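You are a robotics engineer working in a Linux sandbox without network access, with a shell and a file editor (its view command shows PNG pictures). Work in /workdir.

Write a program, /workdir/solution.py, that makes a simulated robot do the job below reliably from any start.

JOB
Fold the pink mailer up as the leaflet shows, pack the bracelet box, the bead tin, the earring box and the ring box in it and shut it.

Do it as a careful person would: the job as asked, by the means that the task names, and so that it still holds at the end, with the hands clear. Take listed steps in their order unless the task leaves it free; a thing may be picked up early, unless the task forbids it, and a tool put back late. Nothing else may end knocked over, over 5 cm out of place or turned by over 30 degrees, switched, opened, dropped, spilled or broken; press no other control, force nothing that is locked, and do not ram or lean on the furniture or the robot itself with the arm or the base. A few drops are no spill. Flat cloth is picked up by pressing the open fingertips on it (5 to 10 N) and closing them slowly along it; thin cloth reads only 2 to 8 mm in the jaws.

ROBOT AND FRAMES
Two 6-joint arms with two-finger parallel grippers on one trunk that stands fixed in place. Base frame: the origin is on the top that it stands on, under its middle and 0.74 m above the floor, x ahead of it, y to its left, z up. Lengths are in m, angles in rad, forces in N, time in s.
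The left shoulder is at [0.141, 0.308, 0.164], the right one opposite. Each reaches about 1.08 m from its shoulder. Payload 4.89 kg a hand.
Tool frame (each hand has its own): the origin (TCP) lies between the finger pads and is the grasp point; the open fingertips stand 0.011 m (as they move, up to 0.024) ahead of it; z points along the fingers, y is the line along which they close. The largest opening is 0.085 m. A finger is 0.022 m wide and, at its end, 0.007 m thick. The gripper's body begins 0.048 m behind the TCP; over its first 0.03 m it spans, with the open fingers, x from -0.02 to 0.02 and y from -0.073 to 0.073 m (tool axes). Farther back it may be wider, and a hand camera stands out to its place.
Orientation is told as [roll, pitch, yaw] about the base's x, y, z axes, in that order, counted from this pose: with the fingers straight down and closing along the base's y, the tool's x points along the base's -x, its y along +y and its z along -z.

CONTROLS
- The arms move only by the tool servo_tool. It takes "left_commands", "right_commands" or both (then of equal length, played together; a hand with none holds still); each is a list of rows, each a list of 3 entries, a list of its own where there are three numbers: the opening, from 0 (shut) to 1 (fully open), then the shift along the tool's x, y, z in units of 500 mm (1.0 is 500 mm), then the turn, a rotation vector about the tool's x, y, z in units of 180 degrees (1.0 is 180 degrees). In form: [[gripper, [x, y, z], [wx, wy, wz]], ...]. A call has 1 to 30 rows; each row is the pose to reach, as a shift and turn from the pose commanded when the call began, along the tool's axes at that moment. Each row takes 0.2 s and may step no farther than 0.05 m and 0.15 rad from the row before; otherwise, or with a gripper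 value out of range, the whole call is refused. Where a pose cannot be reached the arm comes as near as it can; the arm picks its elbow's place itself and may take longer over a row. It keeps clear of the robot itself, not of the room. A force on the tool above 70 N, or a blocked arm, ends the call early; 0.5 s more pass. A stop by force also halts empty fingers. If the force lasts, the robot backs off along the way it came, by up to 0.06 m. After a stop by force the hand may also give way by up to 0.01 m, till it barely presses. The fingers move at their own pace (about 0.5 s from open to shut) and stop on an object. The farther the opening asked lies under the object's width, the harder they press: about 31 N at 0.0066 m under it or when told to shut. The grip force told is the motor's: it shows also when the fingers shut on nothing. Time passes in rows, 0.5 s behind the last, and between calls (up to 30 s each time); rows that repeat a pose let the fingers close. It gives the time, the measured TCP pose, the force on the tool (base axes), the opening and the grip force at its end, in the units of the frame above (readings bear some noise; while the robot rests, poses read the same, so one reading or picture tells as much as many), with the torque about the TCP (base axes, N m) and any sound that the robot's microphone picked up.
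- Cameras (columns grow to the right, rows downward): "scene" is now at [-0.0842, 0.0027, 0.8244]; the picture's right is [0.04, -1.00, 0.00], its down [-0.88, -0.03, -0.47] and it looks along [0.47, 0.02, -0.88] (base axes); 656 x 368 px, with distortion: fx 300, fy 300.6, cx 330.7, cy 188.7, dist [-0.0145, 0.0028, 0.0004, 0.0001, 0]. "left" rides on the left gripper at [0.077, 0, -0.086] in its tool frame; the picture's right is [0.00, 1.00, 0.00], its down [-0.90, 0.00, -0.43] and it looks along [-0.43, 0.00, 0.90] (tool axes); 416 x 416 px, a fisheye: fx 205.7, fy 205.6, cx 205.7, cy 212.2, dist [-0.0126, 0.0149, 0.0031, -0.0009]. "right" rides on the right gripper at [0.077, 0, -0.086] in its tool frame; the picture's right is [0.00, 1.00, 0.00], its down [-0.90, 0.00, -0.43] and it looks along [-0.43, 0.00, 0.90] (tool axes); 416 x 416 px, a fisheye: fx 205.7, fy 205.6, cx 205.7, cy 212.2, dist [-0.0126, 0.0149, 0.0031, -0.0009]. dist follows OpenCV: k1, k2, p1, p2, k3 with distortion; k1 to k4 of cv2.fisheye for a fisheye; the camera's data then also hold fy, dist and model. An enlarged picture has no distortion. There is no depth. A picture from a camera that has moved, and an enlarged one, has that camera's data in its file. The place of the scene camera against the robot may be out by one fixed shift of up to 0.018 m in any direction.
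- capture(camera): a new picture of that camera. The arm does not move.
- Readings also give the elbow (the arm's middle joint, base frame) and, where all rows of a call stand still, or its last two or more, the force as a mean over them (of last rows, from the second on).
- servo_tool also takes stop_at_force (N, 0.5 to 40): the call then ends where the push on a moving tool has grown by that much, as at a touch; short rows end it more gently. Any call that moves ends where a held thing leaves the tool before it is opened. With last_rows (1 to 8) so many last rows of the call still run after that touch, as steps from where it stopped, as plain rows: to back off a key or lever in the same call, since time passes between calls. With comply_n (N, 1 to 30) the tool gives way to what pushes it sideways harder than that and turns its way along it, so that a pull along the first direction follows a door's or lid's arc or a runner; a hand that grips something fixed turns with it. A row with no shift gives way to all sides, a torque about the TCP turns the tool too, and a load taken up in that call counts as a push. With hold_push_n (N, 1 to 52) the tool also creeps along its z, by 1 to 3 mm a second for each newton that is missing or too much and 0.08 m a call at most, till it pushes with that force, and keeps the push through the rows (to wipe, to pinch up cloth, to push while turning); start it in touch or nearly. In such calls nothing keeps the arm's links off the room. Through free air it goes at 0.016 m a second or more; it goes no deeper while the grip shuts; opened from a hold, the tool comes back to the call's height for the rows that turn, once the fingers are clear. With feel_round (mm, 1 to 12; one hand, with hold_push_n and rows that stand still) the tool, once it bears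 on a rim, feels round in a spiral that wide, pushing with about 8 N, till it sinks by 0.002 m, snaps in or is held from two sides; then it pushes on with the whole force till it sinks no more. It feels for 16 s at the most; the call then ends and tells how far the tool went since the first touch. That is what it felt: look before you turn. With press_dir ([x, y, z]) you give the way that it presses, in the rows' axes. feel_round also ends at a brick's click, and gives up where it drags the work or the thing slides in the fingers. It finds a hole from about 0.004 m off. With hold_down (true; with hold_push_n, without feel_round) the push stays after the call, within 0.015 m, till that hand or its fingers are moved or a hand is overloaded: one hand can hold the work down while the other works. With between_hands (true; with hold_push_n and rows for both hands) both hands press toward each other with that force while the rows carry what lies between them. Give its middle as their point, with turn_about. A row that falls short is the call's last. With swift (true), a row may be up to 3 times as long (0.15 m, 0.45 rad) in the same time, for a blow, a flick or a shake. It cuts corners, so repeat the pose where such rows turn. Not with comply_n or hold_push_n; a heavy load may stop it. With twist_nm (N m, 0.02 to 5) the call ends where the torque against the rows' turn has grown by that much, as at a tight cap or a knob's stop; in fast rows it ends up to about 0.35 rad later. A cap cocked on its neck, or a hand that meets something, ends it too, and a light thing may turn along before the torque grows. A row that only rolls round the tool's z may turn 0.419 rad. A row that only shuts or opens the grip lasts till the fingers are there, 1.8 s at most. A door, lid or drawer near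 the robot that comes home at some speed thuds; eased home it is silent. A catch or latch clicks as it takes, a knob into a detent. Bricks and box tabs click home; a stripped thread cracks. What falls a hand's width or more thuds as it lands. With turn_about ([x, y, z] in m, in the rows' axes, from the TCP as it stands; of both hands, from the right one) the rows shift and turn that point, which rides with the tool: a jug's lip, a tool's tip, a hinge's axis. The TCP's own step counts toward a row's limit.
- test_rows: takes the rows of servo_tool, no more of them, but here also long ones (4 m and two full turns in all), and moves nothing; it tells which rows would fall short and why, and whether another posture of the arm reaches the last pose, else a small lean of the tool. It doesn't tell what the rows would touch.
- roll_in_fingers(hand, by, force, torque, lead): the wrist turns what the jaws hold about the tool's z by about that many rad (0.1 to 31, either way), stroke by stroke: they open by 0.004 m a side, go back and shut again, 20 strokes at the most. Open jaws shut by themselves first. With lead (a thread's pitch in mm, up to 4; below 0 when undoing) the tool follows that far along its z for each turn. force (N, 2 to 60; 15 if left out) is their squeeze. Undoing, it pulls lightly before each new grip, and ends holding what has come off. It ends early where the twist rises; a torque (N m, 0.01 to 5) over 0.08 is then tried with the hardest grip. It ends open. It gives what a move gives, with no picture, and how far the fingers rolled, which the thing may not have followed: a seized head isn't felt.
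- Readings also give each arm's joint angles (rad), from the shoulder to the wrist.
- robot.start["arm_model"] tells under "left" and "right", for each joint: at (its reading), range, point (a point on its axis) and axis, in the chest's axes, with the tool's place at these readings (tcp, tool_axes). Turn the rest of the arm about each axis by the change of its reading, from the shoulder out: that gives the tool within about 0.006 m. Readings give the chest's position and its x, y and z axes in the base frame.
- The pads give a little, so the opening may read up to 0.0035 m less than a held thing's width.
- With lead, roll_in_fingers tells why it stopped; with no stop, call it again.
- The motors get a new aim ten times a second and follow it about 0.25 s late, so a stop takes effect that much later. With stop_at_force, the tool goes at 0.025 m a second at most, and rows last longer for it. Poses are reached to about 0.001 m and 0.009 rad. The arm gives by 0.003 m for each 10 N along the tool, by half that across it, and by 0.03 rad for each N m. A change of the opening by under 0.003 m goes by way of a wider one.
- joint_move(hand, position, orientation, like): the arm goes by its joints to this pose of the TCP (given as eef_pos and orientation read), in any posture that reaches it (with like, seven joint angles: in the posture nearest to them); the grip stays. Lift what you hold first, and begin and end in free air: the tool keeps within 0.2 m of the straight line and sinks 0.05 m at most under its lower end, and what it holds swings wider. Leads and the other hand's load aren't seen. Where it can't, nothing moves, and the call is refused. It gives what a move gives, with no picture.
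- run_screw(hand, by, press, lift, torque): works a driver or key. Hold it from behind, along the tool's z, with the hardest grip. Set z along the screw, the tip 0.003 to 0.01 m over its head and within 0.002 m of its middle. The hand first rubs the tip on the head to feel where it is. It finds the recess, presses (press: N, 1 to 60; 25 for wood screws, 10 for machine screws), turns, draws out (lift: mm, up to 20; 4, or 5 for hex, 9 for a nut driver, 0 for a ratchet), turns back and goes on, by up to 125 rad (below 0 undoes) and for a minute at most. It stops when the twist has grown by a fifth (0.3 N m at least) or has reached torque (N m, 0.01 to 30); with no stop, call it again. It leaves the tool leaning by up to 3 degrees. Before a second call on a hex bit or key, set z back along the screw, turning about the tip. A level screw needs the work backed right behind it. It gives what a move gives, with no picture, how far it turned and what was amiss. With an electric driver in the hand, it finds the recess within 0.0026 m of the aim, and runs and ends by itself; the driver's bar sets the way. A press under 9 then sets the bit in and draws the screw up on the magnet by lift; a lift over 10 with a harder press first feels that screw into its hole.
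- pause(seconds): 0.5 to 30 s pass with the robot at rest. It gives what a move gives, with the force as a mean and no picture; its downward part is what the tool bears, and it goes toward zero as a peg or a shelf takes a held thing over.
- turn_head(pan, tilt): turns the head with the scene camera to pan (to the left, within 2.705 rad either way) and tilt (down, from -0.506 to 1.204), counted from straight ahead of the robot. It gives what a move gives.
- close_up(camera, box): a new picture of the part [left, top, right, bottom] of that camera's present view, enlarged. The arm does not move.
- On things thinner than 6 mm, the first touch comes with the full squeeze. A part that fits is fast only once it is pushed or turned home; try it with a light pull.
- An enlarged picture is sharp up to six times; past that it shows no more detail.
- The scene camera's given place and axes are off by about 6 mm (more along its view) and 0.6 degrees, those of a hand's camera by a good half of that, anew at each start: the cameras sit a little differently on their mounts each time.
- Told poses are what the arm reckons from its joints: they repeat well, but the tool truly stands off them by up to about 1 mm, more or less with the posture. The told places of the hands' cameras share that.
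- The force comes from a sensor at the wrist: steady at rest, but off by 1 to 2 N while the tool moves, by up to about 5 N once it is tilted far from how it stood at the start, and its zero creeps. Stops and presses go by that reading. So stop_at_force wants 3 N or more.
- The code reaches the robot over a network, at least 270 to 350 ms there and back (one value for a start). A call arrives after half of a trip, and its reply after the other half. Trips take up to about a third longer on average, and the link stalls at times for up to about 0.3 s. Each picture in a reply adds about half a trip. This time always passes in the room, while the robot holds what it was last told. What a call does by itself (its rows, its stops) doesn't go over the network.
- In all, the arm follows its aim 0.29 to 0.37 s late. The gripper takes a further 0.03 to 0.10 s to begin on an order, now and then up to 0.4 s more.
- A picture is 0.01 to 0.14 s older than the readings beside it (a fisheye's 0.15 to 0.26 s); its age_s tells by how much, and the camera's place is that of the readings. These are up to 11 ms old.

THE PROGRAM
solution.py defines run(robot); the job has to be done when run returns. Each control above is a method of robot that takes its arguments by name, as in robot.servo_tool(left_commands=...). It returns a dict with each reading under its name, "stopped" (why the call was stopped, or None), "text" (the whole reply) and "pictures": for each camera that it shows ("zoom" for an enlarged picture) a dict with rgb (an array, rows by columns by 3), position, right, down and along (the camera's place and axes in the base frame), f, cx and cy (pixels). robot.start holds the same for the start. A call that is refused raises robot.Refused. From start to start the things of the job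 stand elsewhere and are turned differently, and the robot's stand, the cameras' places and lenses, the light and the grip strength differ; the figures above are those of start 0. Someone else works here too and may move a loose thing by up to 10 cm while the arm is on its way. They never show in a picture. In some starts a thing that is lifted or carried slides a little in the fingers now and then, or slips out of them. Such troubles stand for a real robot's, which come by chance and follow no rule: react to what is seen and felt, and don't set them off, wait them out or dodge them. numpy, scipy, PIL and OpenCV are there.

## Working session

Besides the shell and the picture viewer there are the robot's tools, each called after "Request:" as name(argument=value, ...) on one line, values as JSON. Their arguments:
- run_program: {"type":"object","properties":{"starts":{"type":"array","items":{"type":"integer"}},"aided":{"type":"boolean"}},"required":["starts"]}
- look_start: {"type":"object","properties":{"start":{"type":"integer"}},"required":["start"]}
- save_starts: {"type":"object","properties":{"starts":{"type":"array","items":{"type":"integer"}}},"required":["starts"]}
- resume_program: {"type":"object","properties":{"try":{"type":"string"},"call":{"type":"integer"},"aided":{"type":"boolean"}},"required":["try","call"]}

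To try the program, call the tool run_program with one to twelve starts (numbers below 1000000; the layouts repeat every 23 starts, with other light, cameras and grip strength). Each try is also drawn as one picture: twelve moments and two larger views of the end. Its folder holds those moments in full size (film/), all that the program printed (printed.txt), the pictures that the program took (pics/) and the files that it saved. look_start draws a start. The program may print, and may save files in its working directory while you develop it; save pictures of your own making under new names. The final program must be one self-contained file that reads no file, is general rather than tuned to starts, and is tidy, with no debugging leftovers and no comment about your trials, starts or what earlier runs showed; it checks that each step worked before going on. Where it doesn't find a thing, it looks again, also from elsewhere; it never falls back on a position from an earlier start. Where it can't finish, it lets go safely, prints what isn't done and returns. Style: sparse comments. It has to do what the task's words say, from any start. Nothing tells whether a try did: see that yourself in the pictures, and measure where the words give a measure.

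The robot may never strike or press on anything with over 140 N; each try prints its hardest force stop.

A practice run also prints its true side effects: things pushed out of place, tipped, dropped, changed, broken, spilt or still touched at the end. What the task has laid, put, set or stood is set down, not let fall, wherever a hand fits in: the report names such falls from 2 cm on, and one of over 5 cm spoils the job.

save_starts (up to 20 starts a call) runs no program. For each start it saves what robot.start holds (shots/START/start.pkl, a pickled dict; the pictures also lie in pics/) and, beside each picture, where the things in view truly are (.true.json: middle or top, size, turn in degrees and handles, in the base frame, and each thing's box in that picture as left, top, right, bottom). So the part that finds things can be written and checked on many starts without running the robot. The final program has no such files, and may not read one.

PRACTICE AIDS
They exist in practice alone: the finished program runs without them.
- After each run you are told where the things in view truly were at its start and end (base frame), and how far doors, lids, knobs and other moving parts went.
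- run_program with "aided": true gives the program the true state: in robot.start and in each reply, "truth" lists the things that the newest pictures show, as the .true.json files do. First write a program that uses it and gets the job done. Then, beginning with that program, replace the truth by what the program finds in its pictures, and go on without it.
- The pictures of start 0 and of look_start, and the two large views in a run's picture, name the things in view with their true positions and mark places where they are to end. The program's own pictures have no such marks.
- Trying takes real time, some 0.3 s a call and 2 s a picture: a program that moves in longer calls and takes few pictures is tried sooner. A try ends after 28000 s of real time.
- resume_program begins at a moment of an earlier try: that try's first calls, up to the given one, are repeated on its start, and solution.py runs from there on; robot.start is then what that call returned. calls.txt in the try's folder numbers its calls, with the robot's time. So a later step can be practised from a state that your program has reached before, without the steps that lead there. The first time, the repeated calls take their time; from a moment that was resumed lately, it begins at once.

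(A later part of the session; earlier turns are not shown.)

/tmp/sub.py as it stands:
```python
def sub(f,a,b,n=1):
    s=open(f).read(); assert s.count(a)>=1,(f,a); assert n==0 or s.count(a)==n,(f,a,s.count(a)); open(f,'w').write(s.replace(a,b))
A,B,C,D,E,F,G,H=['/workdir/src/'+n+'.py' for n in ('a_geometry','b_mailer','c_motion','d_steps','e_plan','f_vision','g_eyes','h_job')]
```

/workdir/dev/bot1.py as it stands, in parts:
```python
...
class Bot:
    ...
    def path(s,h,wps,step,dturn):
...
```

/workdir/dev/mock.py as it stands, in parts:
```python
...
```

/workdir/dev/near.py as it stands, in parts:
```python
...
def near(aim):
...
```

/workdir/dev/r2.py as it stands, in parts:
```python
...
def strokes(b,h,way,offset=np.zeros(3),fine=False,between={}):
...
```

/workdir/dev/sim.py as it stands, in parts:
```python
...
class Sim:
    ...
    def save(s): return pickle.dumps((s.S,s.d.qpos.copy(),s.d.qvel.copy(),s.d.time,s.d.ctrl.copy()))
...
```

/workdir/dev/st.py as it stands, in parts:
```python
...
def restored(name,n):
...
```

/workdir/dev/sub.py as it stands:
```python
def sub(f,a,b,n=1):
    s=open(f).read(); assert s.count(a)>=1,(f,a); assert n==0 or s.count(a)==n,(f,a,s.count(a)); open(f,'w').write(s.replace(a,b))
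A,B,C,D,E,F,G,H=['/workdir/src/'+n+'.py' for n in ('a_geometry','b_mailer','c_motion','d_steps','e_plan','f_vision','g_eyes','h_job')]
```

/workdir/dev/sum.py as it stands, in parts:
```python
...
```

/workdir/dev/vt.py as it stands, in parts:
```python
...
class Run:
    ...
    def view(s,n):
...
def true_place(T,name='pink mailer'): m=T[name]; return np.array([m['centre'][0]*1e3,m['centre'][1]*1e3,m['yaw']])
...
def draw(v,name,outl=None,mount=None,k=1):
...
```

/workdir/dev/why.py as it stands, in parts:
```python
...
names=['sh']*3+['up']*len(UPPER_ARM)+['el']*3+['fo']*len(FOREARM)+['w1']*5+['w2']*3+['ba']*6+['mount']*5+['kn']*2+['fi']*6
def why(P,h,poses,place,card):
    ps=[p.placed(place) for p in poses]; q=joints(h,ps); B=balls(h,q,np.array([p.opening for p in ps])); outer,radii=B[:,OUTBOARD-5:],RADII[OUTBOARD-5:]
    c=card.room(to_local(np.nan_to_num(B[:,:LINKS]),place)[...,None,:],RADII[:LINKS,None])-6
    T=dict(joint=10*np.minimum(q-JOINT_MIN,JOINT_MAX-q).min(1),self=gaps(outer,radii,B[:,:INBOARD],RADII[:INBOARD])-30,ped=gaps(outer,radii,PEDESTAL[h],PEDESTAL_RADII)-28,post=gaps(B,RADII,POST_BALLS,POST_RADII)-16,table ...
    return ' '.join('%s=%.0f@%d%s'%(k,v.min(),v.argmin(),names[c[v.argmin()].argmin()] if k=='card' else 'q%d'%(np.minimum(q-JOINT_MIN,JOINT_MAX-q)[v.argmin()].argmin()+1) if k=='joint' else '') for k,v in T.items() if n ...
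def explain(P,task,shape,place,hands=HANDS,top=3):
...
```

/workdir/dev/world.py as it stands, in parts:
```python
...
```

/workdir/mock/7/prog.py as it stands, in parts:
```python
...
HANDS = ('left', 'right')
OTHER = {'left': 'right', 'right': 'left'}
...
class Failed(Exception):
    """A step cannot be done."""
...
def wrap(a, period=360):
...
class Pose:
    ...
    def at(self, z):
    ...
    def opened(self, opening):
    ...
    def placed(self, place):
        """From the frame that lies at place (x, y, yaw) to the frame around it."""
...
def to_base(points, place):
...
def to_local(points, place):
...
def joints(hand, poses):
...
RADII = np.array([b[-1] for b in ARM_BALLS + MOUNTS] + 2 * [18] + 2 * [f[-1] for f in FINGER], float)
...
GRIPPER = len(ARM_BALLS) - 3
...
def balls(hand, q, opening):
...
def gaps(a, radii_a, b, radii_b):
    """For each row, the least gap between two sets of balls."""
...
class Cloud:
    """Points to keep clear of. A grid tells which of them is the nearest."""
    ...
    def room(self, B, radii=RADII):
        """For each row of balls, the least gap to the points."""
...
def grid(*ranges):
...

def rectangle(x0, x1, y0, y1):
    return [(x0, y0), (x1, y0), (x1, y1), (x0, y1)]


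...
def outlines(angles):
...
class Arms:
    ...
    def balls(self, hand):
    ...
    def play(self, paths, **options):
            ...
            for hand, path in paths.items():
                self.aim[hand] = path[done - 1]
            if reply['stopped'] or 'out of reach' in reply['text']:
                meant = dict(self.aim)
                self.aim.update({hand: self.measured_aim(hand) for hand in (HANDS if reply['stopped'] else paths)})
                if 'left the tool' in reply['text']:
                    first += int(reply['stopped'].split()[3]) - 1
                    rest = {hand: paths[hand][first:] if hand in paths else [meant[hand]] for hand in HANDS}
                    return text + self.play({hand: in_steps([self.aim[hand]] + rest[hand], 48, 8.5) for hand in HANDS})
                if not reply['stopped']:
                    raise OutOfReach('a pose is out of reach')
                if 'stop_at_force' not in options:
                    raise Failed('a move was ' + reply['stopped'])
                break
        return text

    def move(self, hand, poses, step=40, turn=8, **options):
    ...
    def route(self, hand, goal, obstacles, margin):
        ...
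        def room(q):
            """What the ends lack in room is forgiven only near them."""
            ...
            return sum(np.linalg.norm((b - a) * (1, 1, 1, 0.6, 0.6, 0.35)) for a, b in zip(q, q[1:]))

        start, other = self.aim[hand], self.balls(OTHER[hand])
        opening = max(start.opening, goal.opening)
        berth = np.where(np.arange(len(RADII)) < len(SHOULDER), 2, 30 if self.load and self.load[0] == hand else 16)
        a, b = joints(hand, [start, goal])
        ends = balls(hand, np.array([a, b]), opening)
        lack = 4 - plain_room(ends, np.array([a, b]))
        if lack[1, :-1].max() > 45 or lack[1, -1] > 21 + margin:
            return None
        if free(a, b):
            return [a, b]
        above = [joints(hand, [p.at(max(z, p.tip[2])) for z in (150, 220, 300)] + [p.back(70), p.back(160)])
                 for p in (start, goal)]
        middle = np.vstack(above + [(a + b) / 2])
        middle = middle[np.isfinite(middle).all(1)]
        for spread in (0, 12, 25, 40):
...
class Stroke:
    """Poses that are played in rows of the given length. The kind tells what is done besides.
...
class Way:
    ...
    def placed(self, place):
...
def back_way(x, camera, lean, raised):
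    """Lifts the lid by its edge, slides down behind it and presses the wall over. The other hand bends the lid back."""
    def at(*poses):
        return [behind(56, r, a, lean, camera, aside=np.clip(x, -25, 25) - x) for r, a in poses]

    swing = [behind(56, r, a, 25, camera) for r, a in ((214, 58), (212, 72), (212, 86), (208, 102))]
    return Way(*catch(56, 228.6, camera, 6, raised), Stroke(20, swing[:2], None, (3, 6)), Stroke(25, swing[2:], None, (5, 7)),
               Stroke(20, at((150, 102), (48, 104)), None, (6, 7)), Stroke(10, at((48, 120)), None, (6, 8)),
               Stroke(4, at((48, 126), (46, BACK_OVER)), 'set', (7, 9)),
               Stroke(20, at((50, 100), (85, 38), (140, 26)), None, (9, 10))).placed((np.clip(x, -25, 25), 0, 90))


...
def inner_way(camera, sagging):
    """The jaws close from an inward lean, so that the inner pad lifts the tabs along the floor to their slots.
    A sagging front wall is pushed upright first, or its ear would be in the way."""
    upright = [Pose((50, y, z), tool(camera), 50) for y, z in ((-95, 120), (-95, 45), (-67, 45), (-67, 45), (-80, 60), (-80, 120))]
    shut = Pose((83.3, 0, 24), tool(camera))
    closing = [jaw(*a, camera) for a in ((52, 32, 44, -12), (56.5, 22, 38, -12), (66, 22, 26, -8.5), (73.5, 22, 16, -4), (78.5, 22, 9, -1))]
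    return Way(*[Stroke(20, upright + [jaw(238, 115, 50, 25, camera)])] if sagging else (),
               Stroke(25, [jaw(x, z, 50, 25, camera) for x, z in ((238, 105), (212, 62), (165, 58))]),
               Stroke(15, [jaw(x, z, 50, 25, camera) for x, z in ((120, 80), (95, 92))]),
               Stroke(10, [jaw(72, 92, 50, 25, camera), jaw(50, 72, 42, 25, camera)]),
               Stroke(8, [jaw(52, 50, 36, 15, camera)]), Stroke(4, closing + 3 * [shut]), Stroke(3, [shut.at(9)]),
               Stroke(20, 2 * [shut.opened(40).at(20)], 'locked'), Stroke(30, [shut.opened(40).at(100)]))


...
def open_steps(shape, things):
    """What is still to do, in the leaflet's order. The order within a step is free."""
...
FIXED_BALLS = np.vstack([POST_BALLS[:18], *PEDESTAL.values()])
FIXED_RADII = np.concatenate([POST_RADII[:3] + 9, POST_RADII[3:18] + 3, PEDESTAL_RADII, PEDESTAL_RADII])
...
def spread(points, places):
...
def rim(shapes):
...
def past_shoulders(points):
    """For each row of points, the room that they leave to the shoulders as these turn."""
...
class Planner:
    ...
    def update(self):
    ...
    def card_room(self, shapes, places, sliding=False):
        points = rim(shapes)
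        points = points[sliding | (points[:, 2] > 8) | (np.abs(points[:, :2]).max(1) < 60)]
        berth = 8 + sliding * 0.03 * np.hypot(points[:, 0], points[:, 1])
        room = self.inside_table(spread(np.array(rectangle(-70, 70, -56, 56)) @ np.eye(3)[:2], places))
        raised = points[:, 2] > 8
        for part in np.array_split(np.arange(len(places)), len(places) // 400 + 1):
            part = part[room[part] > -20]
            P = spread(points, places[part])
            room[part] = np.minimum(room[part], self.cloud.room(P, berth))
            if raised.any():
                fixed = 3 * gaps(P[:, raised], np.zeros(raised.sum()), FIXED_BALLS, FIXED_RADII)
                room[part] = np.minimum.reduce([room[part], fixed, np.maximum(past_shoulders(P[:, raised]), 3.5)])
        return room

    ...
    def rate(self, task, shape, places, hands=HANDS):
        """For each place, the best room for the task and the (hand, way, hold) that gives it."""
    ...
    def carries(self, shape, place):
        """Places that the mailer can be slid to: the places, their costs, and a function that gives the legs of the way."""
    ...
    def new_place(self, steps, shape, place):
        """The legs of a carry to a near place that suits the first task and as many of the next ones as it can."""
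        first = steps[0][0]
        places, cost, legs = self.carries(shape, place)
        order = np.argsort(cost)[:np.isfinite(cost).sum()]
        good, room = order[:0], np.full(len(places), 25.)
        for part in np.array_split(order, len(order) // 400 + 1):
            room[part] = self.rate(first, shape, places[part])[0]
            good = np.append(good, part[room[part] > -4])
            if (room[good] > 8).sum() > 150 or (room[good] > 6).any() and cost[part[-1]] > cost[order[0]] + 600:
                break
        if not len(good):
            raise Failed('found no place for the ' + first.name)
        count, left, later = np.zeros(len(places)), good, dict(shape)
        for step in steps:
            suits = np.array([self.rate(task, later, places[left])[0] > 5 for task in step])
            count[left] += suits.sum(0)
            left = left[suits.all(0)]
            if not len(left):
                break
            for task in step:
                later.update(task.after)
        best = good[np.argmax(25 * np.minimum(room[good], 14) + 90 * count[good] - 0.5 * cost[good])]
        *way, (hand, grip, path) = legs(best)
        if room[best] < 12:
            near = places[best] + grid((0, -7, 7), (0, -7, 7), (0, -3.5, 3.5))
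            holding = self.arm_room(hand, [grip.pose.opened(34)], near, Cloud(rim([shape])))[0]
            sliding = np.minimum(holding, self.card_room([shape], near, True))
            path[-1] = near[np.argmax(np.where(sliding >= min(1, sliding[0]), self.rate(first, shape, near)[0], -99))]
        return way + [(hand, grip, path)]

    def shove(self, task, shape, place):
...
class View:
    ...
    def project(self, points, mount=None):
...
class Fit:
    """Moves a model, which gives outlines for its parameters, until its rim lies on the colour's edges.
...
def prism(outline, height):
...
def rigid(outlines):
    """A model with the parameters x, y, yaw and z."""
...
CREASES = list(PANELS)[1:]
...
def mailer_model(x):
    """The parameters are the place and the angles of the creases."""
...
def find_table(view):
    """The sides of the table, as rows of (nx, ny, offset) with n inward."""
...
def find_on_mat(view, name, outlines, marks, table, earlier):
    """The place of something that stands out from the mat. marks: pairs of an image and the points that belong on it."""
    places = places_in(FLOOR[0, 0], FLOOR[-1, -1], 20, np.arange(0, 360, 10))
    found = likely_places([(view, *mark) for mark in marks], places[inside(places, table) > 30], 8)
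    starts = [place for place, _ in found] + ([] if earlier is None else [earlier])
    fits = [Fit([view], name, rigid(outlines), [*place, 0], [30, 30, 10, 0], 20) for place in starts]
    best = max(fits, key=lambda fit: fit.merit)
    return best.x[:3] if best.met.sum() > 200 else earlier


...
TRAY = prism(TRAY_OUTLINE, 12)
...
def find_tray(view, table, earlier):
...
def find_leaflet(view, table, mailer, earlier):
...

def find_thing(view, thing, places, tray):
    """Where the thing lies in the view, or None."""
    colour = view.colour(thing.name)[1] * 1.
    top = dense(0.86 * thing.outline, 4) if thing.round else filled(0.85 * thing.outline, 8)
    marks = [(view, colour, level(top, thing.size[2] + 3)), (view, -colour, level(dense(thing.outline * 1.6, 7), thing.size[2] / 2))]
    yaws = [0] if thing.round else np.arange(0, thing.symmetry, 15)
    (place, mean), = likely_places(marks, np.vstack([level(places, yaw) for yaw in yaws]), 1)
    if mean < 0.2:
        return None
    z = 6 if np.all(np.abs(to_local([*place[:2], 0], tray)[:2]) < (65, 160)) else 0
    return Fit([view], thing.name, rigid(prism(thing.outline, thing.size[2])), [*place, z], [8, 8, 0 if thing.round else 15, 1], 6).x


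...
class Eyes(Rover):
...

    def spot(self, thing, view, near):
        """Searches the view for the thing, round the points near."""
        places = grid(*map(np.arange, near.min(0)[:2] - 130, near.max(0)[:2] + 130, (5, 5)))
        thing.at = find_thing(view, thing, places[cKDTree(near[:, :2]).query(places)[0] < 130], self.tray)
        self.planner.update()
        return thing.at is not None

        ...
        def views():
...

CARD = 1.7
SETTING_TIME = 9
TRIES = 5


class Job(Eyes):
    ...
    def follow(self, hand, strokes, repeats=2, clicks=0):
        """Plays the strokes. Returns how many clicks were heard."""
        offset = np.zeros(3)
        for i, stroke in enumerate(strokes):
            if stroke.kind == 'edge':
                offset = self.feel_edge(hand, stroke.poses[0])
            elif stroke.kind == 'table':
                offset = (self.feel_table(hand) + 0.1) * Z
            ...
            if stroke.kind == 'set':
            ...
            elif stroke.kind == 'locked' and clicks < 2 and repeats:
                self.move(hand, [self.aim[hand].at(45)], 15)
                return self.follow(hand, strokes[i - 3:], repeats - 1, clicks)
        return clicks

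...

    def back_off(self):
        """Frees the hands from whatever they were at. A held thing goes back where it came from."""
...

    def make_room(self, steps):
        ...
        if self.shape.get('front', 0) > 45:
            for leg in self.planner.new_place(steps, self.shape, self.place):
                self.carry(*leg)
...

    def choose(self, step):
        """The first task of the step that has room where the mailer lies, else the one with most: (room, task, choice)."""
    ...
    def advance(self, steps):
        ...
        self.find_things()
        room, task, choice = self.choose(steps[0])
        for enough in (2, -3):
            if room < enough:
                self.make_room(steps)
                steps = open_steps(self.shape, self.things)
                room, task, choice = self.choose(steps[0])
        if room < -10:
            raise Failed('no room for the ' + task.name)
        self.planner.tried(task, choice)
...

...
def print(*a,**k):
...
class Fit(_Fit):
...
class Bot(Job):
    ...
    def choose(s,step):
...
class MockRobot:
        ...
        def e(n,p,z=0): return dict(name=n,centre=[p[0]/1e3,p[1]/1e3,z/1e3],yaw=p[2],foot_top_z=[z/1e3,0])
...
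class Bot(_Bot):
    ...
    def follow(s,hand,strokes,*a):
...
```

```bash
cd /tmp; cat > /tmp/e4.py <<'EOF'
from sub import *
sub(D,"Stroke(4, closing + 3 * [shut]), Stroke(3, [shut.at(9)]),","Stroke(4, closing + 3 * [shut]),\n               Stroke(3, [shut.at(9)] + 4 * [shut.at(9).opened(3.2)]),")
sub(D,'''so that the inner pad lifts the tabs along the floor to their slots.
''','''so that the inner pad lifts the tabs along the floor to their slots.
    They then push down and ease their grip till they slide, which drags the tabs home.
''')
sub(H,'''                self.move(hand, [self.aim[hand].at(45)], 15)
                return self.follow(hand, strokes[i - 3:], repeats - 1, clicks)''','''                self.move(hand, [self.aim[hand].at(45)], 15)
                return self.follow(hand, strokes[i - 3:], repeats - 1, clicks)''')
EOF
python3 e4.py; cd /workdir; cat dev/mocks.sh; ls mock; cut -c1-160 mock/*7/log.txt | grep "CHOOSE\|CARRY\|SHOVE"; cat dev/plan.py | head -30; grep "CHOOSE\|CARRY\|SHOVE" runs/039_start7/log.txt | cut -c1-130 | head
```

```text
cd /workdir; echo "$@" | tr ' ' '\n' | xargs -P${P:-1} -I{} dev/py dev/mock.py - {} 2>&1 | grep -E 'clock|Error' | sort -n | tr '\n' ';'; echo; dev/py dev/sum.py $(for l in "$@"; do echo mock/$l; done)
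0
1
10
11
12
13
14
15
16
17
18
19
2
20
21
22
3
4
5
6
7
8
9
CHOOSE 20 t46/8/7 front wall room 3 ('left', 9, 0, 'Press')
CHOOSE 44 t104/12/10 back wall room -11 ('right', 10, 5, 'Press')
CARRY 44 t104/29/25 left 6 3 [ 68.6 171.5 249.8] -> [ 61.6 191.5 233.3]
CHOOSE 55 t119/31/26 back wall room 6 ('right', 4, 6, 'Press')
CHOOSE 77 t166/32/28 right back ear room -20 None
CARRY 77 t166/36/31 right 0 13 [ 60.1 188.6 234.2] -> [300.1 228.6 244.2]
CHOOSE 88 t189/38/32 right back ear room 23 ('right', 0, 4, 'Press')
CHOOSE 105 t226/40/34 left back ear room 5 ('left', 1, 4, 'Press')
CHOOSE 121 t258/42/36 right front ear room 5 ('right', 1, 4, 'Press')
CHOOSE 137 t291/44/38 left front ear room 19 ('left', 0, 4, 'Press')
CHOOSE 162 t351/51/43 left outer wall room 21 ('left', 0, 4, 'Press')
CHOOSE 179 t377/53/45 right outer wall room 23 ('right', 0, 4, 'Press')
CHOOSE 196 t402/57/47 left inner wall room 22 ('left', 0, 1, 'Brace')
CHOOSE 215 t435/59/49 right inner wall room -20 None
CARRY 215 t435/73/60 right 4 4 [298.2 236.5 243.2] -> [258.2 176.5 253.2]
CHOOSE 226 t454/75/62 right inner wall room 12 ('right', 0, 4, 'Rest')
CHOOSE 247 t492/77/64 right wing room 23 ('right', 0, 0, 'Clamp')
CHOOSE 264 t520/79/65 left wing room 25 ('left', 0, 0, 'Clamp')
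CHOOSE 281 t546/80/67 tuck room 25 ('left', 0, 0, 'Rest')
CHOOSE 298 t573/82/69 bracelet box room 16 ('left', 0)
CHOOSE 314 t606/84/70 bead tin room 25 ('left', 0)
CHOOSE 330 t639/85/71 earring box room 25 ('right', 8)
CHOOSE 346 t671/87/73 ring box room 25 ('left', 8)
CHOOSE 362 t704/88/74 lid room -20 None
CARRY 362 t704/96/81 right 8 3 [252.3 182.7 254.4] -> [212.3 182.7 274.4]
CHOOSE 374 t722/97/82 lid room 13 ('left', 1, 0, 'Rest')
CHOOSE 22 t53/7/7 front wall room -20 None
SHOVE 22 t53/7/7 left [ 42.9 152.9 282.1] -> [ 30.4 211.6 282.1]
CHOOSE 32 t71/8/8 front wall room 11 ('left', 1, 2, 'Press')
CHOOSE 52 t118/10/9 back wall room -20 None
CARRY 52 t118/15/14 right 2 4 [ 28.1 214.1 279.5] -> [ 48.1 181.1 259.5]
CHOOSE 64 t138/16/15 back wall room -12 ('right', 6, 11, 'Press')
CHOOSE 66 t138/21/20 back wall room -12 ('right', 6, 11, 'Press')
CHOOSE 68 t138/26/24 back wall room -12 ('right', 6, 11, 'Press')
CHOOSE 70 t138/31/29 back wall room -13 ('right', 6, 11, 'Press')
CHOOSE 72 t138/36/34 back wall room -12 ('right', 6, 11, 'Press')
"""planning only, on the true layouts"""
import sys,json,time,glob; import numpy as np
exec(''.join(open(f).read() for f in sorted(glob.glob('/workdir/src/[a-e]_*.py'))))
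def truth(s):
    T={}
    for c in ('scene','left','right'):
        for t in json.load(open(f'/workdir/shots/{s}/pics/000_{c}.true.json'))['things']: T[t['name']]=t
    return T
exec(open('/workdir/dev/world.py').read())
import os; ONLY=int(os.environ.get('N',99))
if __name__=='__main__':
  for s in map(int,sys.argv[1:]):
    t0=time.time(); place,P=world(truth(s)); shape={}; out='%d %s'%(s,place.astype(int)); nc=0
    try:
      for i in range(ONLY):
        steps=open_steps(shape,P.things)
        if not steps: break
        for t in steps[0]:
            r,c=P.rate(t,shape,place[None])
            if r[0]>=2: break
        else:
          t=steps[0][0]
          if i:
            out+='\n    carry'
            for h,g,path in P.new_place(steps,shape,place): place=path[-1]; out+=' %s%d*%d->%s'%(h[0],GRIPS.index(g),len(path),place.astype(int)); nc+=1
          else:
            sh=P.shove(t,shape,place)
            if sh: place=sh[2]; out+=' shove %s->%s'%(sh[0][0],place.astype(int))
        r,c=P.rate(t,shape,place[None])
        out+=' %s:%s%d.%d(%d)'%(''.join(w[0] for w in t.name.split()),*(('-',0,0) if not c[0] else (c[0][0][0],0,c[0][2]) if isinstance(t,Packing) else (c[0][0][0],t.ways.index(c[0][1]),t.holds.index(c[0][2]))),r[0]); shape.update(t.after)
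CHOOSE 22 t61/194/7 front wall room -20 None
SHOVE 22 t61/194/7 right [ 42.9 153.3 281.6] -> [ 30.8 212.  281.6]
CHOOSE 33 t84/269/8 front wall room 12 ('left', 1, 2, 'Press')
CHOOSE 62 t151/445/11 back wall room -20 None
CARRY 62 t151/475/21 right 2 4 [ 29.4 213.5 280.9] -> [  9.4 193.5 254.4]
CHOOSE 73 t183/544/22 back wall room -2 ('right', 4, 13, 'Press')
CHOOSE 117 t295/812/34 back wall room 2 ('right', 4, 13, 'Press')
CHOOSE 130 t330/895/41 back wall room -20 None
CARRY 130 t330/935/63 right 2 10 [-15.6 156.1 249.7] -> [164.4 136.1 219.7]
CHOOSE 141 t384/1034/64 back wall room 16 ('right', 5, 8, 'Press')
```

```bash
cd /workdir; cat > dev/top.py <<'EOF'
"""top view of a planner state"""
from st import *
def top(P,shape,places,dots=None,f='/tmp/m.png'):
    im=np.full((900,1100,3),255,np.uint8); px=lambda p:np.int32(np.column_stack([550-np.atleast_2d(p)[:,1],700-np.atleast_2d(p)[:,0]]))
    for p in px(P.points): cv2.circle(im,p,2,(120,120,120),-1)
    for c,r in zip(px(FIXED_BALLS),FIXED_RADII): cv2.circle(im,c,int(r),(0,0,0),1)
    for place,col in zip(places,((255,0,0),(0,0,255),(0,160,0),(200,120,0))):
        for o in outlines(shape).values(): cv2.polylines(im,[px(to_base(o,place))],True,col,1)
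    for p in px(dots) if dots is not None else (): cv2.circle(im,p,3,(255,0,255),-1)
    Image.fromarray(im).save(f)
EOF
cat > /tmp/d.py <<'EOF'
from top import *
print(sorted(Run('mock/7').states))
r=restored('mock/7',52); P=r.planner; steps=open_steps(r.shape,r.things)
places,cost,legs=P.carries(r.shape,r.place); ok=np.isfinite(cost); print(len(places),ok.sum(),P.card_room([r.shape],r.place[None],True)); print(places[ok][:60].round().tolist())
top(P,r.shape,[r.place,(164,136,220)],places[ok])
EOF
dev/py /tmp/d.py
```

```text
[17, 32, 52, 64, 66, 68, 70, 72, 74]
4087 2059 [26.5]
[[-12.0, 134.0, 269.0], [-12.0, 154.0, 269.0], [-12.0, 174.0, 269.0], [-12.0, 174.0, 449.0], [-12.0, 194.0, 269.0], [-12.0, 194.0, 449.0], [-12.0, 214.0, 269.0], [-12.0, 214.0, 449.0], [-12.0, 234.0, 269.0], [-12.0, 254.0, 269.0], [-12.0, 274.0, 269.0], [-12.0, 294.0, 269.0], [-12.0, 314.0, 269.0], [-12.0, 334.0, 269.0], [-12.0, 354.0, 269.0], [-12.0, 374.0, 269.0], [-12.0, 394.0, 269.0], [8.0, 114.0, 459.0], [8.0, 134.0, 369.0], [8.0, 134.0, 449.0], [8.0, 134.0, 459.0], [8.0, 154.0, 259.0], [8.0, 154.0, 349.0], [8.0, 154.0, 369.0], [8.0, 154.0, 449.0], [8.0, 154.0, 459.0], [8.0, 154.0, 469.0], [8.0, 174.0, 249.0], [8.0, 174.0, 259.0], [8.0, 174.0, 269.0], [8.0, 174.0, 349.0], [8.0, 174.0, 359.0], [8.0, 174.0, 369.0], [8.0, 174.0, 449.0], [8.0, 174.0, 459.0], [8.0, 174.0, 469.0], [8.0, 194.0, 249.0], [8.0, 194.0, 259.0], [8.0, 194.0, 269.0], [8.0, 194.0, 279.0], [8.0, 194.0, 349.0], [8.0, 194.0, 359.0], [8.0, 194.0, 369.0], [8.0, 194.0, 439.0], [8.0, 194.0, 449.0], [8.0, 194.0, 459.0], [8.0, 194.0, 469.0], [8.0, 214.0, 249.0], [8.0, 214.0, 259.0], [8.0, 214.0, 269.0], [8.0, 214.0, 279.0], [8.0, 214.0, 289.0], [8.0, 214.0, 349.0], [8.0, 214.0, 359.0], [8.0, 214.0, 369.0], [8.0, 214.0, 429.0], [8.0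, 214.0, 439.0], [8.0, 214.0, 449.0], [8.0, 214.0, 469.0], [8.0, 234.0, 259.0]]
```

View /tmp/m.png

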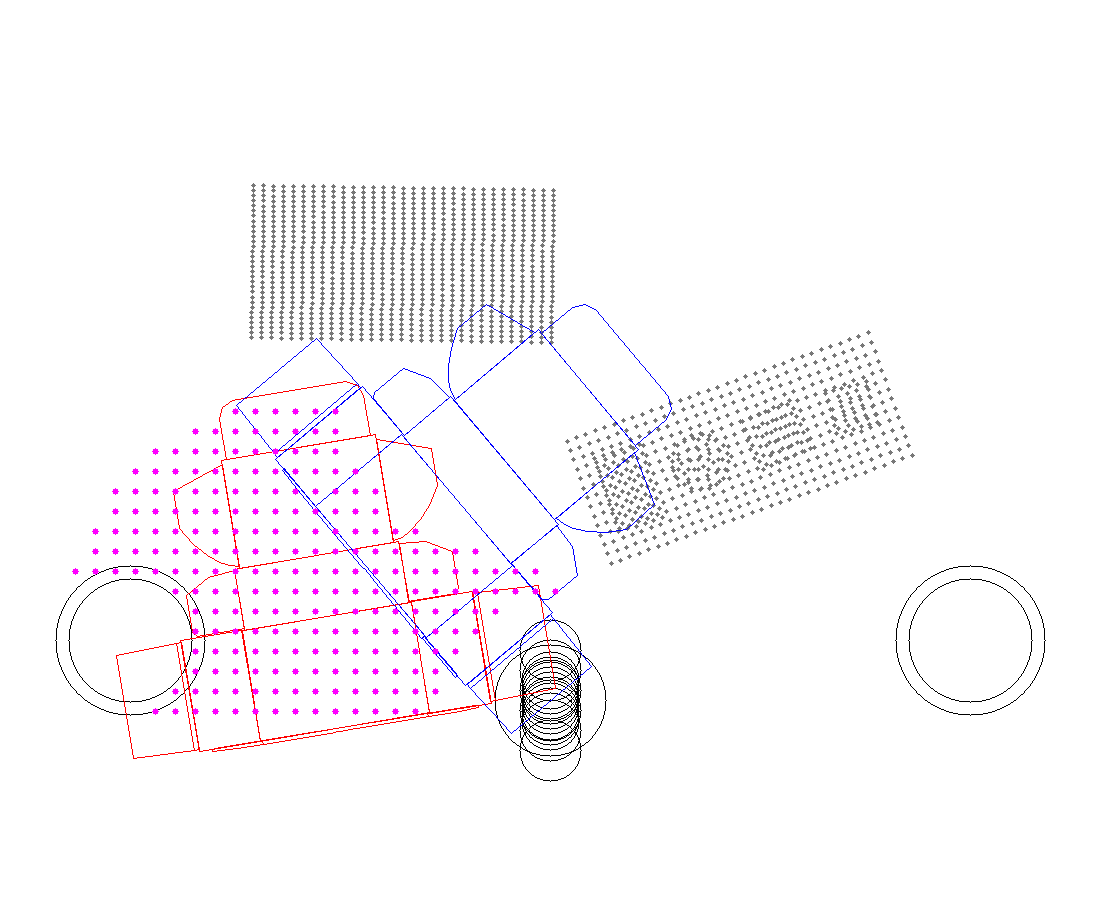

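```bash
cd /workdir; cat > /tmp/d.py <<'EOF'
from top import *
import why as W
r=restored('mock/7',52); P=r.planner; steps=open_steps(r.shape,r.things); task=steps[0][0]
places,cost,legs=P.carries(r.shape,r.place); ok=np.isfinite(cost); places,cost=places[ok],cost[ok]
shapes=[r.shape]+[{**r.shape,**s} for s in task.shapes]
cr=P.card_room(shapes,places); print((cr>0).sum())
t=time.time(); room=np.concatenate([P.rate(task,r.shape,p)[0] for p in np.array_split(places,6)]); print(time.time()-t)
for i in np.argsort(-room)[:12]: print(places[i],room[i].round(),cr[i].round(),cost[i].round())
good=np.flatnonzero(cr>5); print(sorted(set(places[good,2].round())))
for i in [np.argmax(room)]+list(good[np.argsort(cost[good])][[0,20,60]]): W.explain(P,task,r.shape,places[i],top=1)
EOF
dev/py /tmp/d.py | cut -c1-420
```

```text
63
4.476727724075317
[188.1 234.1 469.5] -1.0 4.0 885.0
[ 48.1 174.1 259.5] -2.0 0.0 499.0
[188.1 214.1 459.5] -8.0 -8.0 886.0
[168.1 214.1 459.5] -9.0 -9.0 869.0
[228.1 214.1 459.5] -11.0 4.0 907.0
[208.1 214.1 459.5] -11.0 4.0 897.0
[  8.1 194.1 249.5] -13.0 -13.0 504.0
[168.1 234.1 479.5] -14.0 -14.0 896.0
[ 28.1 194.1 259.5] -14.0 4.0 448.0
[208.1 234.1 469.5] -15.0 4.0 896.0
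[268.1 354.1 389.5] -20.0 -168.0 852.0
[268.1 354.1 399.5] -20.0 -181.0 858.0
[]Traceback (most recent call last):
  File "/tmp/d.py", line 10, in <module>
    for i in [np.argmax(room)]+list(good[np.argsort(cost[good])][[0,20,60]]): W.explain(P,task,r.shape,places[i],top=1)
                                    ~~~~~~~~~~~~~~~~~~~~~~~~~~~~^^^^^^^^^^^
IndexError: index 0 is out of bounds for axis 0 with size 0
```

```bash
cd /workdir; sed -i 's/self=gaps(outer,radii,B\[:,:INBOARD\],RADII\[:INBOARD\])-30/self=gaps(outer,radii,B[:,:INBOARD],RADII[:INBOARD])-32/' dev/why.py; cat > /tmp/d.py <<'EOF'
from top import *
import why as W
r=restored('mock/7',52); P=r.planner; steps=open_steps(r.shape,r.things); task=steps[0][0]
shapes=[r.shape]+[{**r.shape,**s} for s in task.shapes]
places=grid(np.arange(-10,100,6),np.arange(140,240,6),np.arange(235,290,3)).astype(float)
slide=P.card_room([r.shape],places,True); places=places[slide>0]
cr=P.card_room(shapes,places); places,cr=places[cr>-10],cr[cr>-10]
room=np.concatenate([P.rate(task,r.shape,p)[0] for p in np.array_split(places,3)])
for i in np.argsort(-room)[:14]: print(places[i],room[i].round(),cr[i].round())
print(len(places),(room>0).sum())
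for i in np.argsort(-room)[[0,10]]: W.explain(P,task,r.shape,places[i],top=1)
pl=places[np.argmax(room)]; pts=to_base(rim(shapes),pl); pts=pts[pts[:,2]>8]; d=np.linalg.norm(pts[:,None]-FIXED_BALLS,axis=-1)-FIXED_RADII; print(d.min(0).round(),P.cloud.room(pts[None],8),past_shoulders(pts[None]))
EOF
dev/py /tmp/d.py | cut -c1-520
```

```text
[ 50. 188. 247.] 3.0 4.0
[ 62. 212. 235.] 0.0 1.0
[ 44. 182. 259.] 0.0 4.0
[ 62. 194. 238.] -0.0 4.0
[ 56. 188. 247.] -1.0 4.0
[ 50. 194. 244.] -1.0 4.0
[ 56. 188. 244.] -1.0 4.0
[ 50. 200. 247.] -1.0 4.0
[ 44. 194. 241.] -1.0 3.0
[ 38. 200. 244.] -1.0 4.0
[ 50. 194. 247.] -1.0 4.0
[ 38. 194. 244.] -1.0 1.0
[ 62. 188. 244.] -1.0 4.0
[ 32. 200. 241.] -1.0 -0.0
659 3
back wall [ 50. 188. 247.] card [4.] rate [3.]
   left way 6 23 ||||||||
     holds by other ['-3 card=-3@0w1', '-41 post=-11@1 card=-7@0w1', '10 card=10@0w1', '-173 post=-38@1 card=1@0w1', '10 card=10@0w1', '-2 post=3@0 card=-2@0w1', '-177 post=-36@0 card=12@0w1', '9 card=9@0w1', '-263 post=-61@1', '10 card=10@0w1', '-4 card=-4@0w1', '-26 post=3@1 card=-26@0w1', '-47 card=10@0w1', '-69 post=-15@1 card=-23@0w1', '-25 card=10@0w1']
   right way 6 23 ||||||||
     holds by other ['-257 joint=-23@0q3 self=-51@0 ped=-41@0', '3 self=3@0 card=7@0w1', '-520 joint=-118@0q3 self=-94@0 ped=-104@0', '11 self=11@0', '-422 joint=-80@0q3 self=-83@0 ped=-84@0', '-101 self=-20@0 ped=-3@0 card=12@0w1', '2 card=2@0w1', '-410 joint=-70@0q3 self=-82@0 ped=-70@0', '9 card=9@0w1', '-344 joint=-55@0q3 self=-69@0 ped=-64@0', '-390 joint=-69@0q3 self=-78@0 ped=-76@0', '-143 joint=14@0q3 self=-29@0 ped=-15@0', '-999 joint=nan@0q1 self=nan@0 ped=nan@0 post=nan@0 table=nan@0 things=nan@0 card=-4
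back wall [ 50. 194. 247.] card [4.] rate [-1.]
   left way 6 24 ||||||||
     holds by other ['-3 card=-3@0w1', '-45 post=-11@1 card=-7@0w1', '10 card=10@0w1', '-145 post=-33@1 card=1@0w1', '10 card=10@0w1', '-2 post=8@0 card=-2@0w1', '-149 post=-31@0 card=12@0w1', '9 card=9@0w1', '-274 post=-55@1', '10 card=10@0w1', '-4 card=-4@0w1', '-26 post=2@1 card=-26@0w1', '-75 card=10@0w1', '-41 post=-9@1 card=-23@0w1', '-55 card=10@0w1']
   right way 6 24 ||||||||
     holds by other ['-279 joint=-31@0q3 self=-56@0 ped=-47@0', '-9 self=-2@0 card=7@0w1', '-520 joint=-118@0q3 self=-97@0 ped=-104@0', '6 self=6@0', '-411 joint=-77@0q3 self=-80@0 ped=-82@0', '-125 self=-25@0 ped=-9@0 card=12@0w1', '2 card=2@0w1', '-432 joint=-79@0q3 self=-86@0 ped=-76@0', '9 card=9@0w1', '-364 joint=-62@0q3 self=-73@0 ped=-69@0', '-404 joint=-74@0q3 self=-81@0 ped=-80@0', '-165 joint=7@0q3 self=-33@0 ped=-21@0', '-999 joint=nan@0q1 self=nan@0 ped=nan@0 post=nan@0 table=nan@0 things=nan@0 card=-47
[  4.   2.   2.  51.  43.  39.  34.  28.  19.  28.  29.  31.  38.  52.  70.  91. 112. 125.  14.  25.  41.  51.  67. 352. 366. 368. 373. 378.] [31.4] [-67.7]
```

```bash
cd /workdir; cat > /tmp/d.py <<'EOF'
from top import *
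import why as W
r=restored('mock/7',52); P=r.planner; steps=open_steps(r.shape,r.things); task=steps[0][0]
for pl in ((50,188,247),(56,194,244),(44,182,259),(48,181,259.5),(188.1,234.1,469.5)):
    pl=np.array(pl,float); room,c=P.rate(task,r.shape,pl[None]); 
    if not c[0]: continue
    h,way,hold=c[0]; print(pl,room,h,task.ways.index(way),task.holds.index(hold))
    hp=[p.placed(pl) for p in hold.poses]; H=balls(OTHER[h],joints(OTHER[h],hp),0)
    for s in way.strokes:
        ps=[p.placed(pl) for p in s.poses]; B=balls(h,joints(h,ps),51)
        out=[]
        for k in (0,1):
            d=np.linalg.norm(B[:,:,None]-H[k][None,None],axis=-1)-RADII[:,None]-RADII; d[:,GRIPPER:,GRIPPER:]+=31; i=np.unravel_index(d.argmin(),d.shape); out.append('%.0f@%d %s-%s'%(d.min(),i[0],W.names[i[1]],W.names[i[2]]))
        print('   ',out,W.why(P,h,s.poses,pl,Cloud(np.array([[900,900,0.]]))))
    print('   hold',W.why(P,OTHER[h],hold.poses,pl,Cloud(rim([r.shape]+[{**r.shape,**s} for s in task.shapes]))))
EOF
dev/py /tmp/d.py | cut -c1-220
```

```text
[ 50. 188. 247.] [2.9] right 6 1
    ['197@0 mount-w1', '232@0 mount-w1'] 
    ['216@5 mount-mount', '253@0 ba-w1'] 
    ['178@1 mount-w1', '177@1 mount-w1'] 
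    ['123@1 fi-w1', '94@1 mount-w1'] 
    ['38@1 kn-w1', '28@1 mount-w1'] 
    ['60@0 fi-mount', '72@0 mount-w1'] 
    ['71@0 fi-fi', '108@0 mount-mount'] 
    ['40@1 fi-fi', '81@1 mount-mount'] 
    ['88@0 fi-fi', '120@0 mount-mount'] 
   hold self=3@0 card=7@0w1
[ 56. 194. 244.] [-2.6] right 6 3
    ['192@1 mount-mount', '216@0 mount-mount'] 
    ['203@5 mount-mount', '236@0 w2-mount'] 
    ['184@1 mount-w1', '179@1 mount-w1'] 
    ['131@1 fi-w1', '100@1 mount-w1'] 
    ['35@1 fi-ba', '31@1 mount-ba'] 
    ['51@0 fi-mount', '81@0 mount-ba'] 
    ['68@0 mount-mount', '85@0 mount-mount'] 
    ['41@1 mount-ba', '61@1 mount-mount'] 
    ['81@0 mount-ba', '95@0 mount-mount'] 
   hold self=-1@0
[ 44. 182. 259.] [0.1] right 6 11
    ['186@0 mount-w1', '213@0 w2-w1'] 
    ['217@8 mount-w1', '235@0 w2-w1'] things=3@12
    ['163@1 mount-w1', '163@1 mount-w1'] 
    ['109@1 fi-w1', '84@1 mount-w1'] 
    ['35@1 kn-w1', '37@1 mount-w1'] 
    ['54@0 fi-mount', '72@0 mount-w1'] 
    ['72@0 fi-fi', '107@0 mount-mount'] 
    ['42@1 fi-fi', '80@1 mount-mount'] 
    ['88@0 fi-fi', '119@0 mount-mount'] 
   hold self=3@0
[ 48.  181.  259.5] [-0.5] right 6 11
    ['187@0 mount-w1', '214@0 w2-w1'] 
    ['219@8 mount-w1', '236@0 w2-w1'] things=-1@12
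    ['165@1 mount-w1', '164@1 mount-w1'] 
    ['111@1 fi-w1', '85@1 mount-w1'] 
    ['36@1 kn-w1', '38@1 mount-w1'] 
    ['54@0 fi-mount', '73@0 mount-w1'] 
    ['72@0 fi-fi', '107@0 mount-mount'] 
    ['42@1 fi-fi', '80@1 mount-mount'] 
    ['88@0 fi-fi', '119@0 mount-mount'] 
   hold self=2@0
[188.1 234.1 469.5] [-1.] left 18 12
    ['131@1 w1-w2', '133@1 w1-mount'] post=5@1
    ['132@0 w1-w2', '137@0 w1-mount'] post=2@0
    ['176@0 w1-w2', '175@1 w1-w2'] 
    ['124@1 mount-w2', '143@1 mount-w2'] 
    ['41@1 kn-w2', '77@1 fi-mount'] 
    ['55@0 fi-mount', '99@0 fi-fi'] 
    ['74@0 fi-fi', '101@0 w1-mount'] 
    ['44@1 fi-fi', '85@1 mount-mount'] self=10@1
    ['89@0 fi-fi', '105@0 w1-mount'] post=5@2
   hold 
```

```bash
cd /tmp; cat > /tmp/e5.py <<'EOF'
from sub import *
sub(D,"((214, 58), (212, 72), (212, 86), (208, 102))","((214, 58), (212, 72), (212, 86), (205, 93))")
sub(D,"at((150, 102), (48, 104))","at((150, 99), (48, 104))")
EOF
python3 e5.py; cd /workdir; cat > /tmp/d.py <<'EOF'
from top import *
import why as W
r=restored('mock/7',52); P=r.planner; steps=open_steps(r.shape,r.things); task=steps[0][0]
shapes=[r.shape]+[{**r.shape,**s} for s in task.shapes]
places=grid(np.arange(-10,100,6),np.arange(140,240,6),np.arange(235,290,3)).astype(float)
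slide=P.card_room([r.shape],places,True); places=places[slide>0]
cr=P.card_room(shapes,places); places,cr=places[cr>-10],cr[cr>-10]
room=np.concatenate([P.rate(task,r.shape,p)[0] for p in np.array_split(places,3)])
for i in np.argsort(-room)[:8]: print(places[i],room[i].round(),cr[i].round())
print(len(places),(room>0).sum(),(room>-10).sum(),(cr>0).sum())
pts=rim(shapes); pts=pts[pts[:,2]>8]
for pl in places[np.argsort(-room)[[0,20,40,60,80]]]:
    p=to_base(pts,pl); d=np.linalg.norm(p[:,None]-FIXED_BALLS,axis=-1)-FIXED_RADII; rr,c=P.rate(task,r.shape,pl[None]); h,way,hold=c[0]
    print(pl,rr,'foot',d[:,:3].min().round(),'post',d[:,3:18].min().round(),'ped',d[:,18:].min().round(),'things',P.cloud.room(p[None],8),h,task.ways.index(way),task.holds.index(hold),W.why(P,h,way.poses,pl,Cloud(np.array([[900,900,0.]]))),'| hold',W.why(P,OTHER[h],hold.poses,pl,Cloud(rim(shapes))))
EOF
dev/py /tmp/d.py | cut -c1-320
```

```text
[ 68. 206. 238.] 4.0 4.0
[ 62. 206. 238.] 4.0 4.0
[ 62. 200. 241.] 4.0 4.0
[ 62. 200. 244.] 4.0 4.0
[ 62. 194. 244.] 4.0 4.0
[ 62. 194. 241.] 4.0 4.0
[ 56. 188. 247.] 4.0 4.0
[ 56. 188. 244.] 4.0 4.0
659 115 202 539
[ 68. 206. 238.] [3.5] foot 20.0 post 27.0 ped 4.0 things [33.6] right 2 8  | hold self=7@0 card=13@0w1
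[ 50. 206. 253.] [3.5] foot 21.0 post 42.0 ped 2.0 things [40.7] right 6 3 things=6@13 | hold self=5@0
[ 32. 188. 262.] [3.5] foot 4.0 post 28.0 ped 26.0 things [55.5] right 6 13 things=8@13 | hold self=8@0
[ 44. 200. 247.] [2.8] foot 11.0 post 25.0 ped 4.0 things [42.2] right 2 3  | hold self=4@0
[ 38. 188. 259.] [1.4] foot 4.0 post 29.0 ped 30.0 things [49.] right 6 11 things=7@13 | hold self=1@0
```

```bash
cd /tmp; cat > /tmp/e6.py <<'EOF'
from sub import *
sub(E,'''                fixed = 3 * gaps(P[:, raised], np.zeros(raised.sum()), FIXED_BALLS, FIXED_RADII)
                room[part] = np.minimum.reduce([room[part], fixed, np.maximum(past_shoulders(P[:, raised]), 3.5)])
''','''                room[part] = np.minimum(room[part], 3 * gaps(P[:, raised], np.zeros(raised.sum()), FIXED_BALLS, FIXED_RADII))
''')
sub(E,'''as many of the next ones as it can."""''','''as many of the next ones as it can.
        None if no place is better than the present one."""''')
sub(E,"good = np.append(good, part[room[part] > -4])","good = np.append(good, part[room[part] > -18])")
sub(E,'''        if not len(good):
            raise Failed('found no place for the ' + first.name)
        count,''','''        if not len(good):
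            return None
        good = good[room[good] > min(room[good].max() - 6, -4)]
        count,''')
sub(E,'''        best = good[np.argmax(25 * np.minimum(room[good], 14) + 90 * count[good] - 0.5 * cost[good])]
''','''        shoulders = np.clip(past_shoulders(spread(rim([shape, {**shape, **first.after}]), places[good])), -15, 0)
        best = good[np.argmax(25 * np.minimum(room[good], 14) + 90 * count[good] - 0.5 * cost[good] + 10 * shoulders)]
''')
sub(E,'''            near = places[best] + grid((0, -7, 7), (0, -7, 7), (0, -3.5, 3.5))
''','''            near = places[best] + grid(*3 * [(0, -1, 1, -2, 2)]) * (6, 6, 2.5)
''')
sub(E,'''            path[-1] = near[np.argmax(np.where(sliding >= min(1, sliding[0]), self.rate(first, shape, near)[0], -99))]
        return way + [(hand, grip, path)]
''','''            rooms = np.where(sliding >= min(1, sliding[0]), np.minimum(self.rate(first, shape, near)[0], 14), -99)
            path[-1], room[best] = near[np.argmax(rooms)], rooms.max()
        return way + [(hand, grip, path)] if room[best] > self.rate(first, shape, place[None])[0][0] + 2 or room[best] > 2 else None
''')
sub(H,"for leg in self.planner.new_place(steps, self.shape, self.place):","for leg in self.planner.new_place(steps, self.shape, self.place) or ():")
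sub(H,'''        if room < -10:
            raise Failed('no room for the ' + task.name)''','''        if room < -15:
            raise Failed('no room for the ' + task.name)''')
sub(C,"lack[1, -1] > 21 + margin","lack[1, -1] > 26 + margin")
# things that have dropped into the box
sub(C,"for hand in HANDS})\n                if not reply","for hand in HANDS}, **options)\n                if not reply")
sub(H,'''        room, task, choice = self.choose(steps[0])
        for enough''','''        room, task, choice = self.choose(steps[0])
        if isinstance(task, Packing) and self.in_box(task.thing.at) and room < -8:
            return self.leave_in_box(task.thing)
        for enough''')
sub(H,'''    def back_off(self):''','''    def leave_in_box(self, thing):
        """A thing that has slipped into the box stays where no fingers fit round it. The others go beside and on it."""
        x, y, _ = to_local([*thing.at[:2], 0], self.place)
        if x * thing.spot[0] < 0 and not any(other.packed for other in self.things):
            for other in self.things:
                other.spot[0], other.tilt = -other.spot[0], -other.tilt
        thing.spot[:2], thing.at, thing.packed = (x, y), None, True
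        self.planner.update()

    def back_off(self):''')
sub(G,'''        thing.at = find_thing(view, thing, places[cKDTree(near[:, :2]).query(places)[0] < 130], self.tray)
''','''        thing.at = find_thing(view, thing, places[cKDTree(near[:, :2]).query(places)[0] < 130], self.ground)
''')
sub(G,'''    def spot(self, thing, view, near):''','''    def in_box(self, at):
        return self.shape.get('front', 0) > 45 and np.all(np.abs(to_local([*at[:2], 0], self.place)[:2]) < (80, 56))

    def ground(self, at):
        """The height of what a thing lies on there."""
        if self.in_box(at):
            x = to_local([*at[:2], 0], self.place)[0]
            return max([CARD] + [t.spot[2] + t.size[2] for t in self.things if t.packed and abs(t.spot[0] - x) < 45])
        return 6 * np.all(np.abs(to_local([*at[:2], 0], self.tray)[:2]) < (65, 160))

    def spot(self, thing, view, near):''')
sub(F,"def find_thing(view, thing, places, tray):","def find_thing(view, thing, places, ground):")
sub(F,'''    z = 6 if np.all(np.abs(to_local([*place[:2], 0], tray)[:2]) < (65, 160)) else 0
    return Fit([view], thing.name, rigid(prism(thing.outline, thing.size[2])), [*place, z], [8, 8, 0 if thing.round else 15, 1], 6).x''',
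'''    model = rigid(prism(thing.outline, thing.size[2]))
    return Fit([view], thing.name, model, [*place, ground(place)], [8, 8, 0 if thing.round else 15, 1], 6).x''')
sub(H,"CARD = 1.7\n","")
sub(B,"def rectangle(","CARD = 1.7\n\n\ndef rectangle(")
sub(F,'''    fits = [Fit([view], name, rigid(outlines), [*place, 0], [30, 30, 10, 0], 20) for place in starts]
    best = max(fits, key=lambda fit: fit.merit)
''','''    for _ in range(2):
        fits = [Fit([view], name, rigid(outlines), [*place, 0], [30, 30, 10, 0], 20) for place in starts]
        best = max(fits, key=lambda fit: fit.merit)
        starts = [(*to_base((0, y, 0), best.x)[:2], best.x[2]) for y in (0, -45, 45, -90, 90)]
''')
EOF
python3 e6.py; cd /workdir; grep -n "def find_thing\|find_thing(" dev/*.py | head; cat > dev/v10.py <<'EOF'
"""map tests on recorded first scene views"""
from vt import *
for name in sys.argv[1:]:
    R=Run(name); out=name
    for n,d in R.views.items():
        if d['by']!='survey' or d['zoom']: continue
        v=R.view(n); T=R.views[max(R.views)]['truth']; T={**T,**d['truth']}; table=find_table(v)
        mailer=mailer_model([*true_place(d['truth']),*[d['angles'].get(c,0) for c in CREASES]])
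        a=find_tray(v,table,None); b=find_leaflet(v,table,mailer,None)
        for got,key,sym in ((a,'order tray',180),(b,'mailer leaflet',360)):
            if key in T: e=np.full(3,999.) if got is None else got-true_place(T,key); e[2]=wrap(e[2],sym); out+=' %s%s'%(key[-4:],e.round())
        break
    print(out,flush=True)
EOF
(dev/py dev/v10.py $(ls runs | grep 039_) > /tmp/o1 & dev/py dev/v10.py $(ls runs | grep 038_) > /tmp/o2; wait); cat /tmp/o1 /tmp/o2
```

```text
dev/v3.py:13:        pl=grid(np.arange(-400,750,5),np.arange(-600,800,5)); at=find_thing(v,t,pl[inside(pl,table)>0],tray); out.append(d(at,tr(t.name)+(0,0,90),t.symmetry))
dev/v7.py:21:            x=find_thing(v,t,places,tray); e=np.full(4,99.) if x is None else x-at; e[2]=0 if t.round else wrap(e[2],t.symmetry)
039_start23 tray[ 2. -0. -0.] flet[ 2. -2.  0.]
039_start24 tray[-0.  3.  0.] flet[ 6.  1. -1.]
039_start32 tray[ 54. -56.   2.] flet[ 2.  1. -0.]
039_start35 tray[ 3. -0. -0.] flet[1. 0. 0.]
039_start48 tray[ 1. -1.  0.] flet[1. 1. 0.]
039_start49 tray[-2.  4.  0.] flet[ 2.  1. -0.]
039_start56 tray[-0.  4.  0.] flet[ 3.  4. -0.]
039_start60 tray[ 4. -0. -1.] flet[ 2.  5. -0.]
039_start7 tray[ 0.  4. -1.] flet[5. 3. 1.]
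039_start73 tray[ 2. -2. -0.] flet[2. 1. 0.]
039_start74 tray[-0.  4. -0.] flet[3. 3. 1.]
039_start8 tray[-1. -2.  0.] flet[ 2. -1. -0.]
038_start0 tray[ 1. -1. -0.] flet[0. 0. 0.]
038_start1 tray[-1.  3. -0.] flet[2. 4. 0.]
038_start12 tray[ 2.  1. -1.]
038_start15 tray[-5.  2. -0.] flet[2. 2. 1.]
038_start16 tray[-2. -1.  1.]
038_start19 tray[  3. -83.  -1.]
038_start2 tray[ 1. -1. -0.]
038_start20 tray[ -3. -21.   0.] flet[  1. -18.   0.]
038_start21 tray[-1.  2. -0.] flet[3. 2. 1.]
038_start3 tray[-2.  3. -0.] flet[ 3. -1.  0.]
038_start4 tray[ 1. -2. -0.]
038_start5 tray[-0.  2. -0.] flet[5. 2. 1.]
```

```bash
cd /workdir; cat > /tmp/d.py <<'EOF'
from vt import *
ims=[]
for name in ('039_start32','038_start19'):
    R=Run(name)
    n,d=[(n,d) for n,d in R.views.items() if d['by']=='survey' and not d['zoom']][0]
    v=R.view(n); T={**R.views[max(R.views)]['truth'],**d['truth']}; table=find_table(v); a=find_tray(v,table,None); t=true_place(T,'order tray')
    for p in (a,t):
        f=Fit([v],'tray',rigid(TRAY),[*p,0],[30,30,10,0],20); print(p,f.x,f.met,f.missed)
    im=draw(v,'tray',[to_base(o,a) for o in TRAY],k=4); c=np.int_(v.project(np.array([*t[:2],0]))*4); im=np.pad(im,((350,350),(350,350),(0,0)))[c[1]:c[1]+700,c[0]:c[0]+700]; ims.append(im)
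Image.fromarray(np.hstack(ims)).save('/tmp/m.png')
EOF
dev/py /tmp/d.py
```

```text
[ 336.8 -382.5   44.6] [ 336.8 -382.5   44.6    0. ] [397.8] [111.6]
[ 283. -327.   43.] [ 281.3 -324.9   43.6    0. ] [756.6] [634.7]
[216.6 181.8 180.2] [216.5 203.6 180.2   0. ] [583.6] [233.9]
[214. 265.   1.] [216.2 262.9   0.3   0. ] [797.2] [525.]
```

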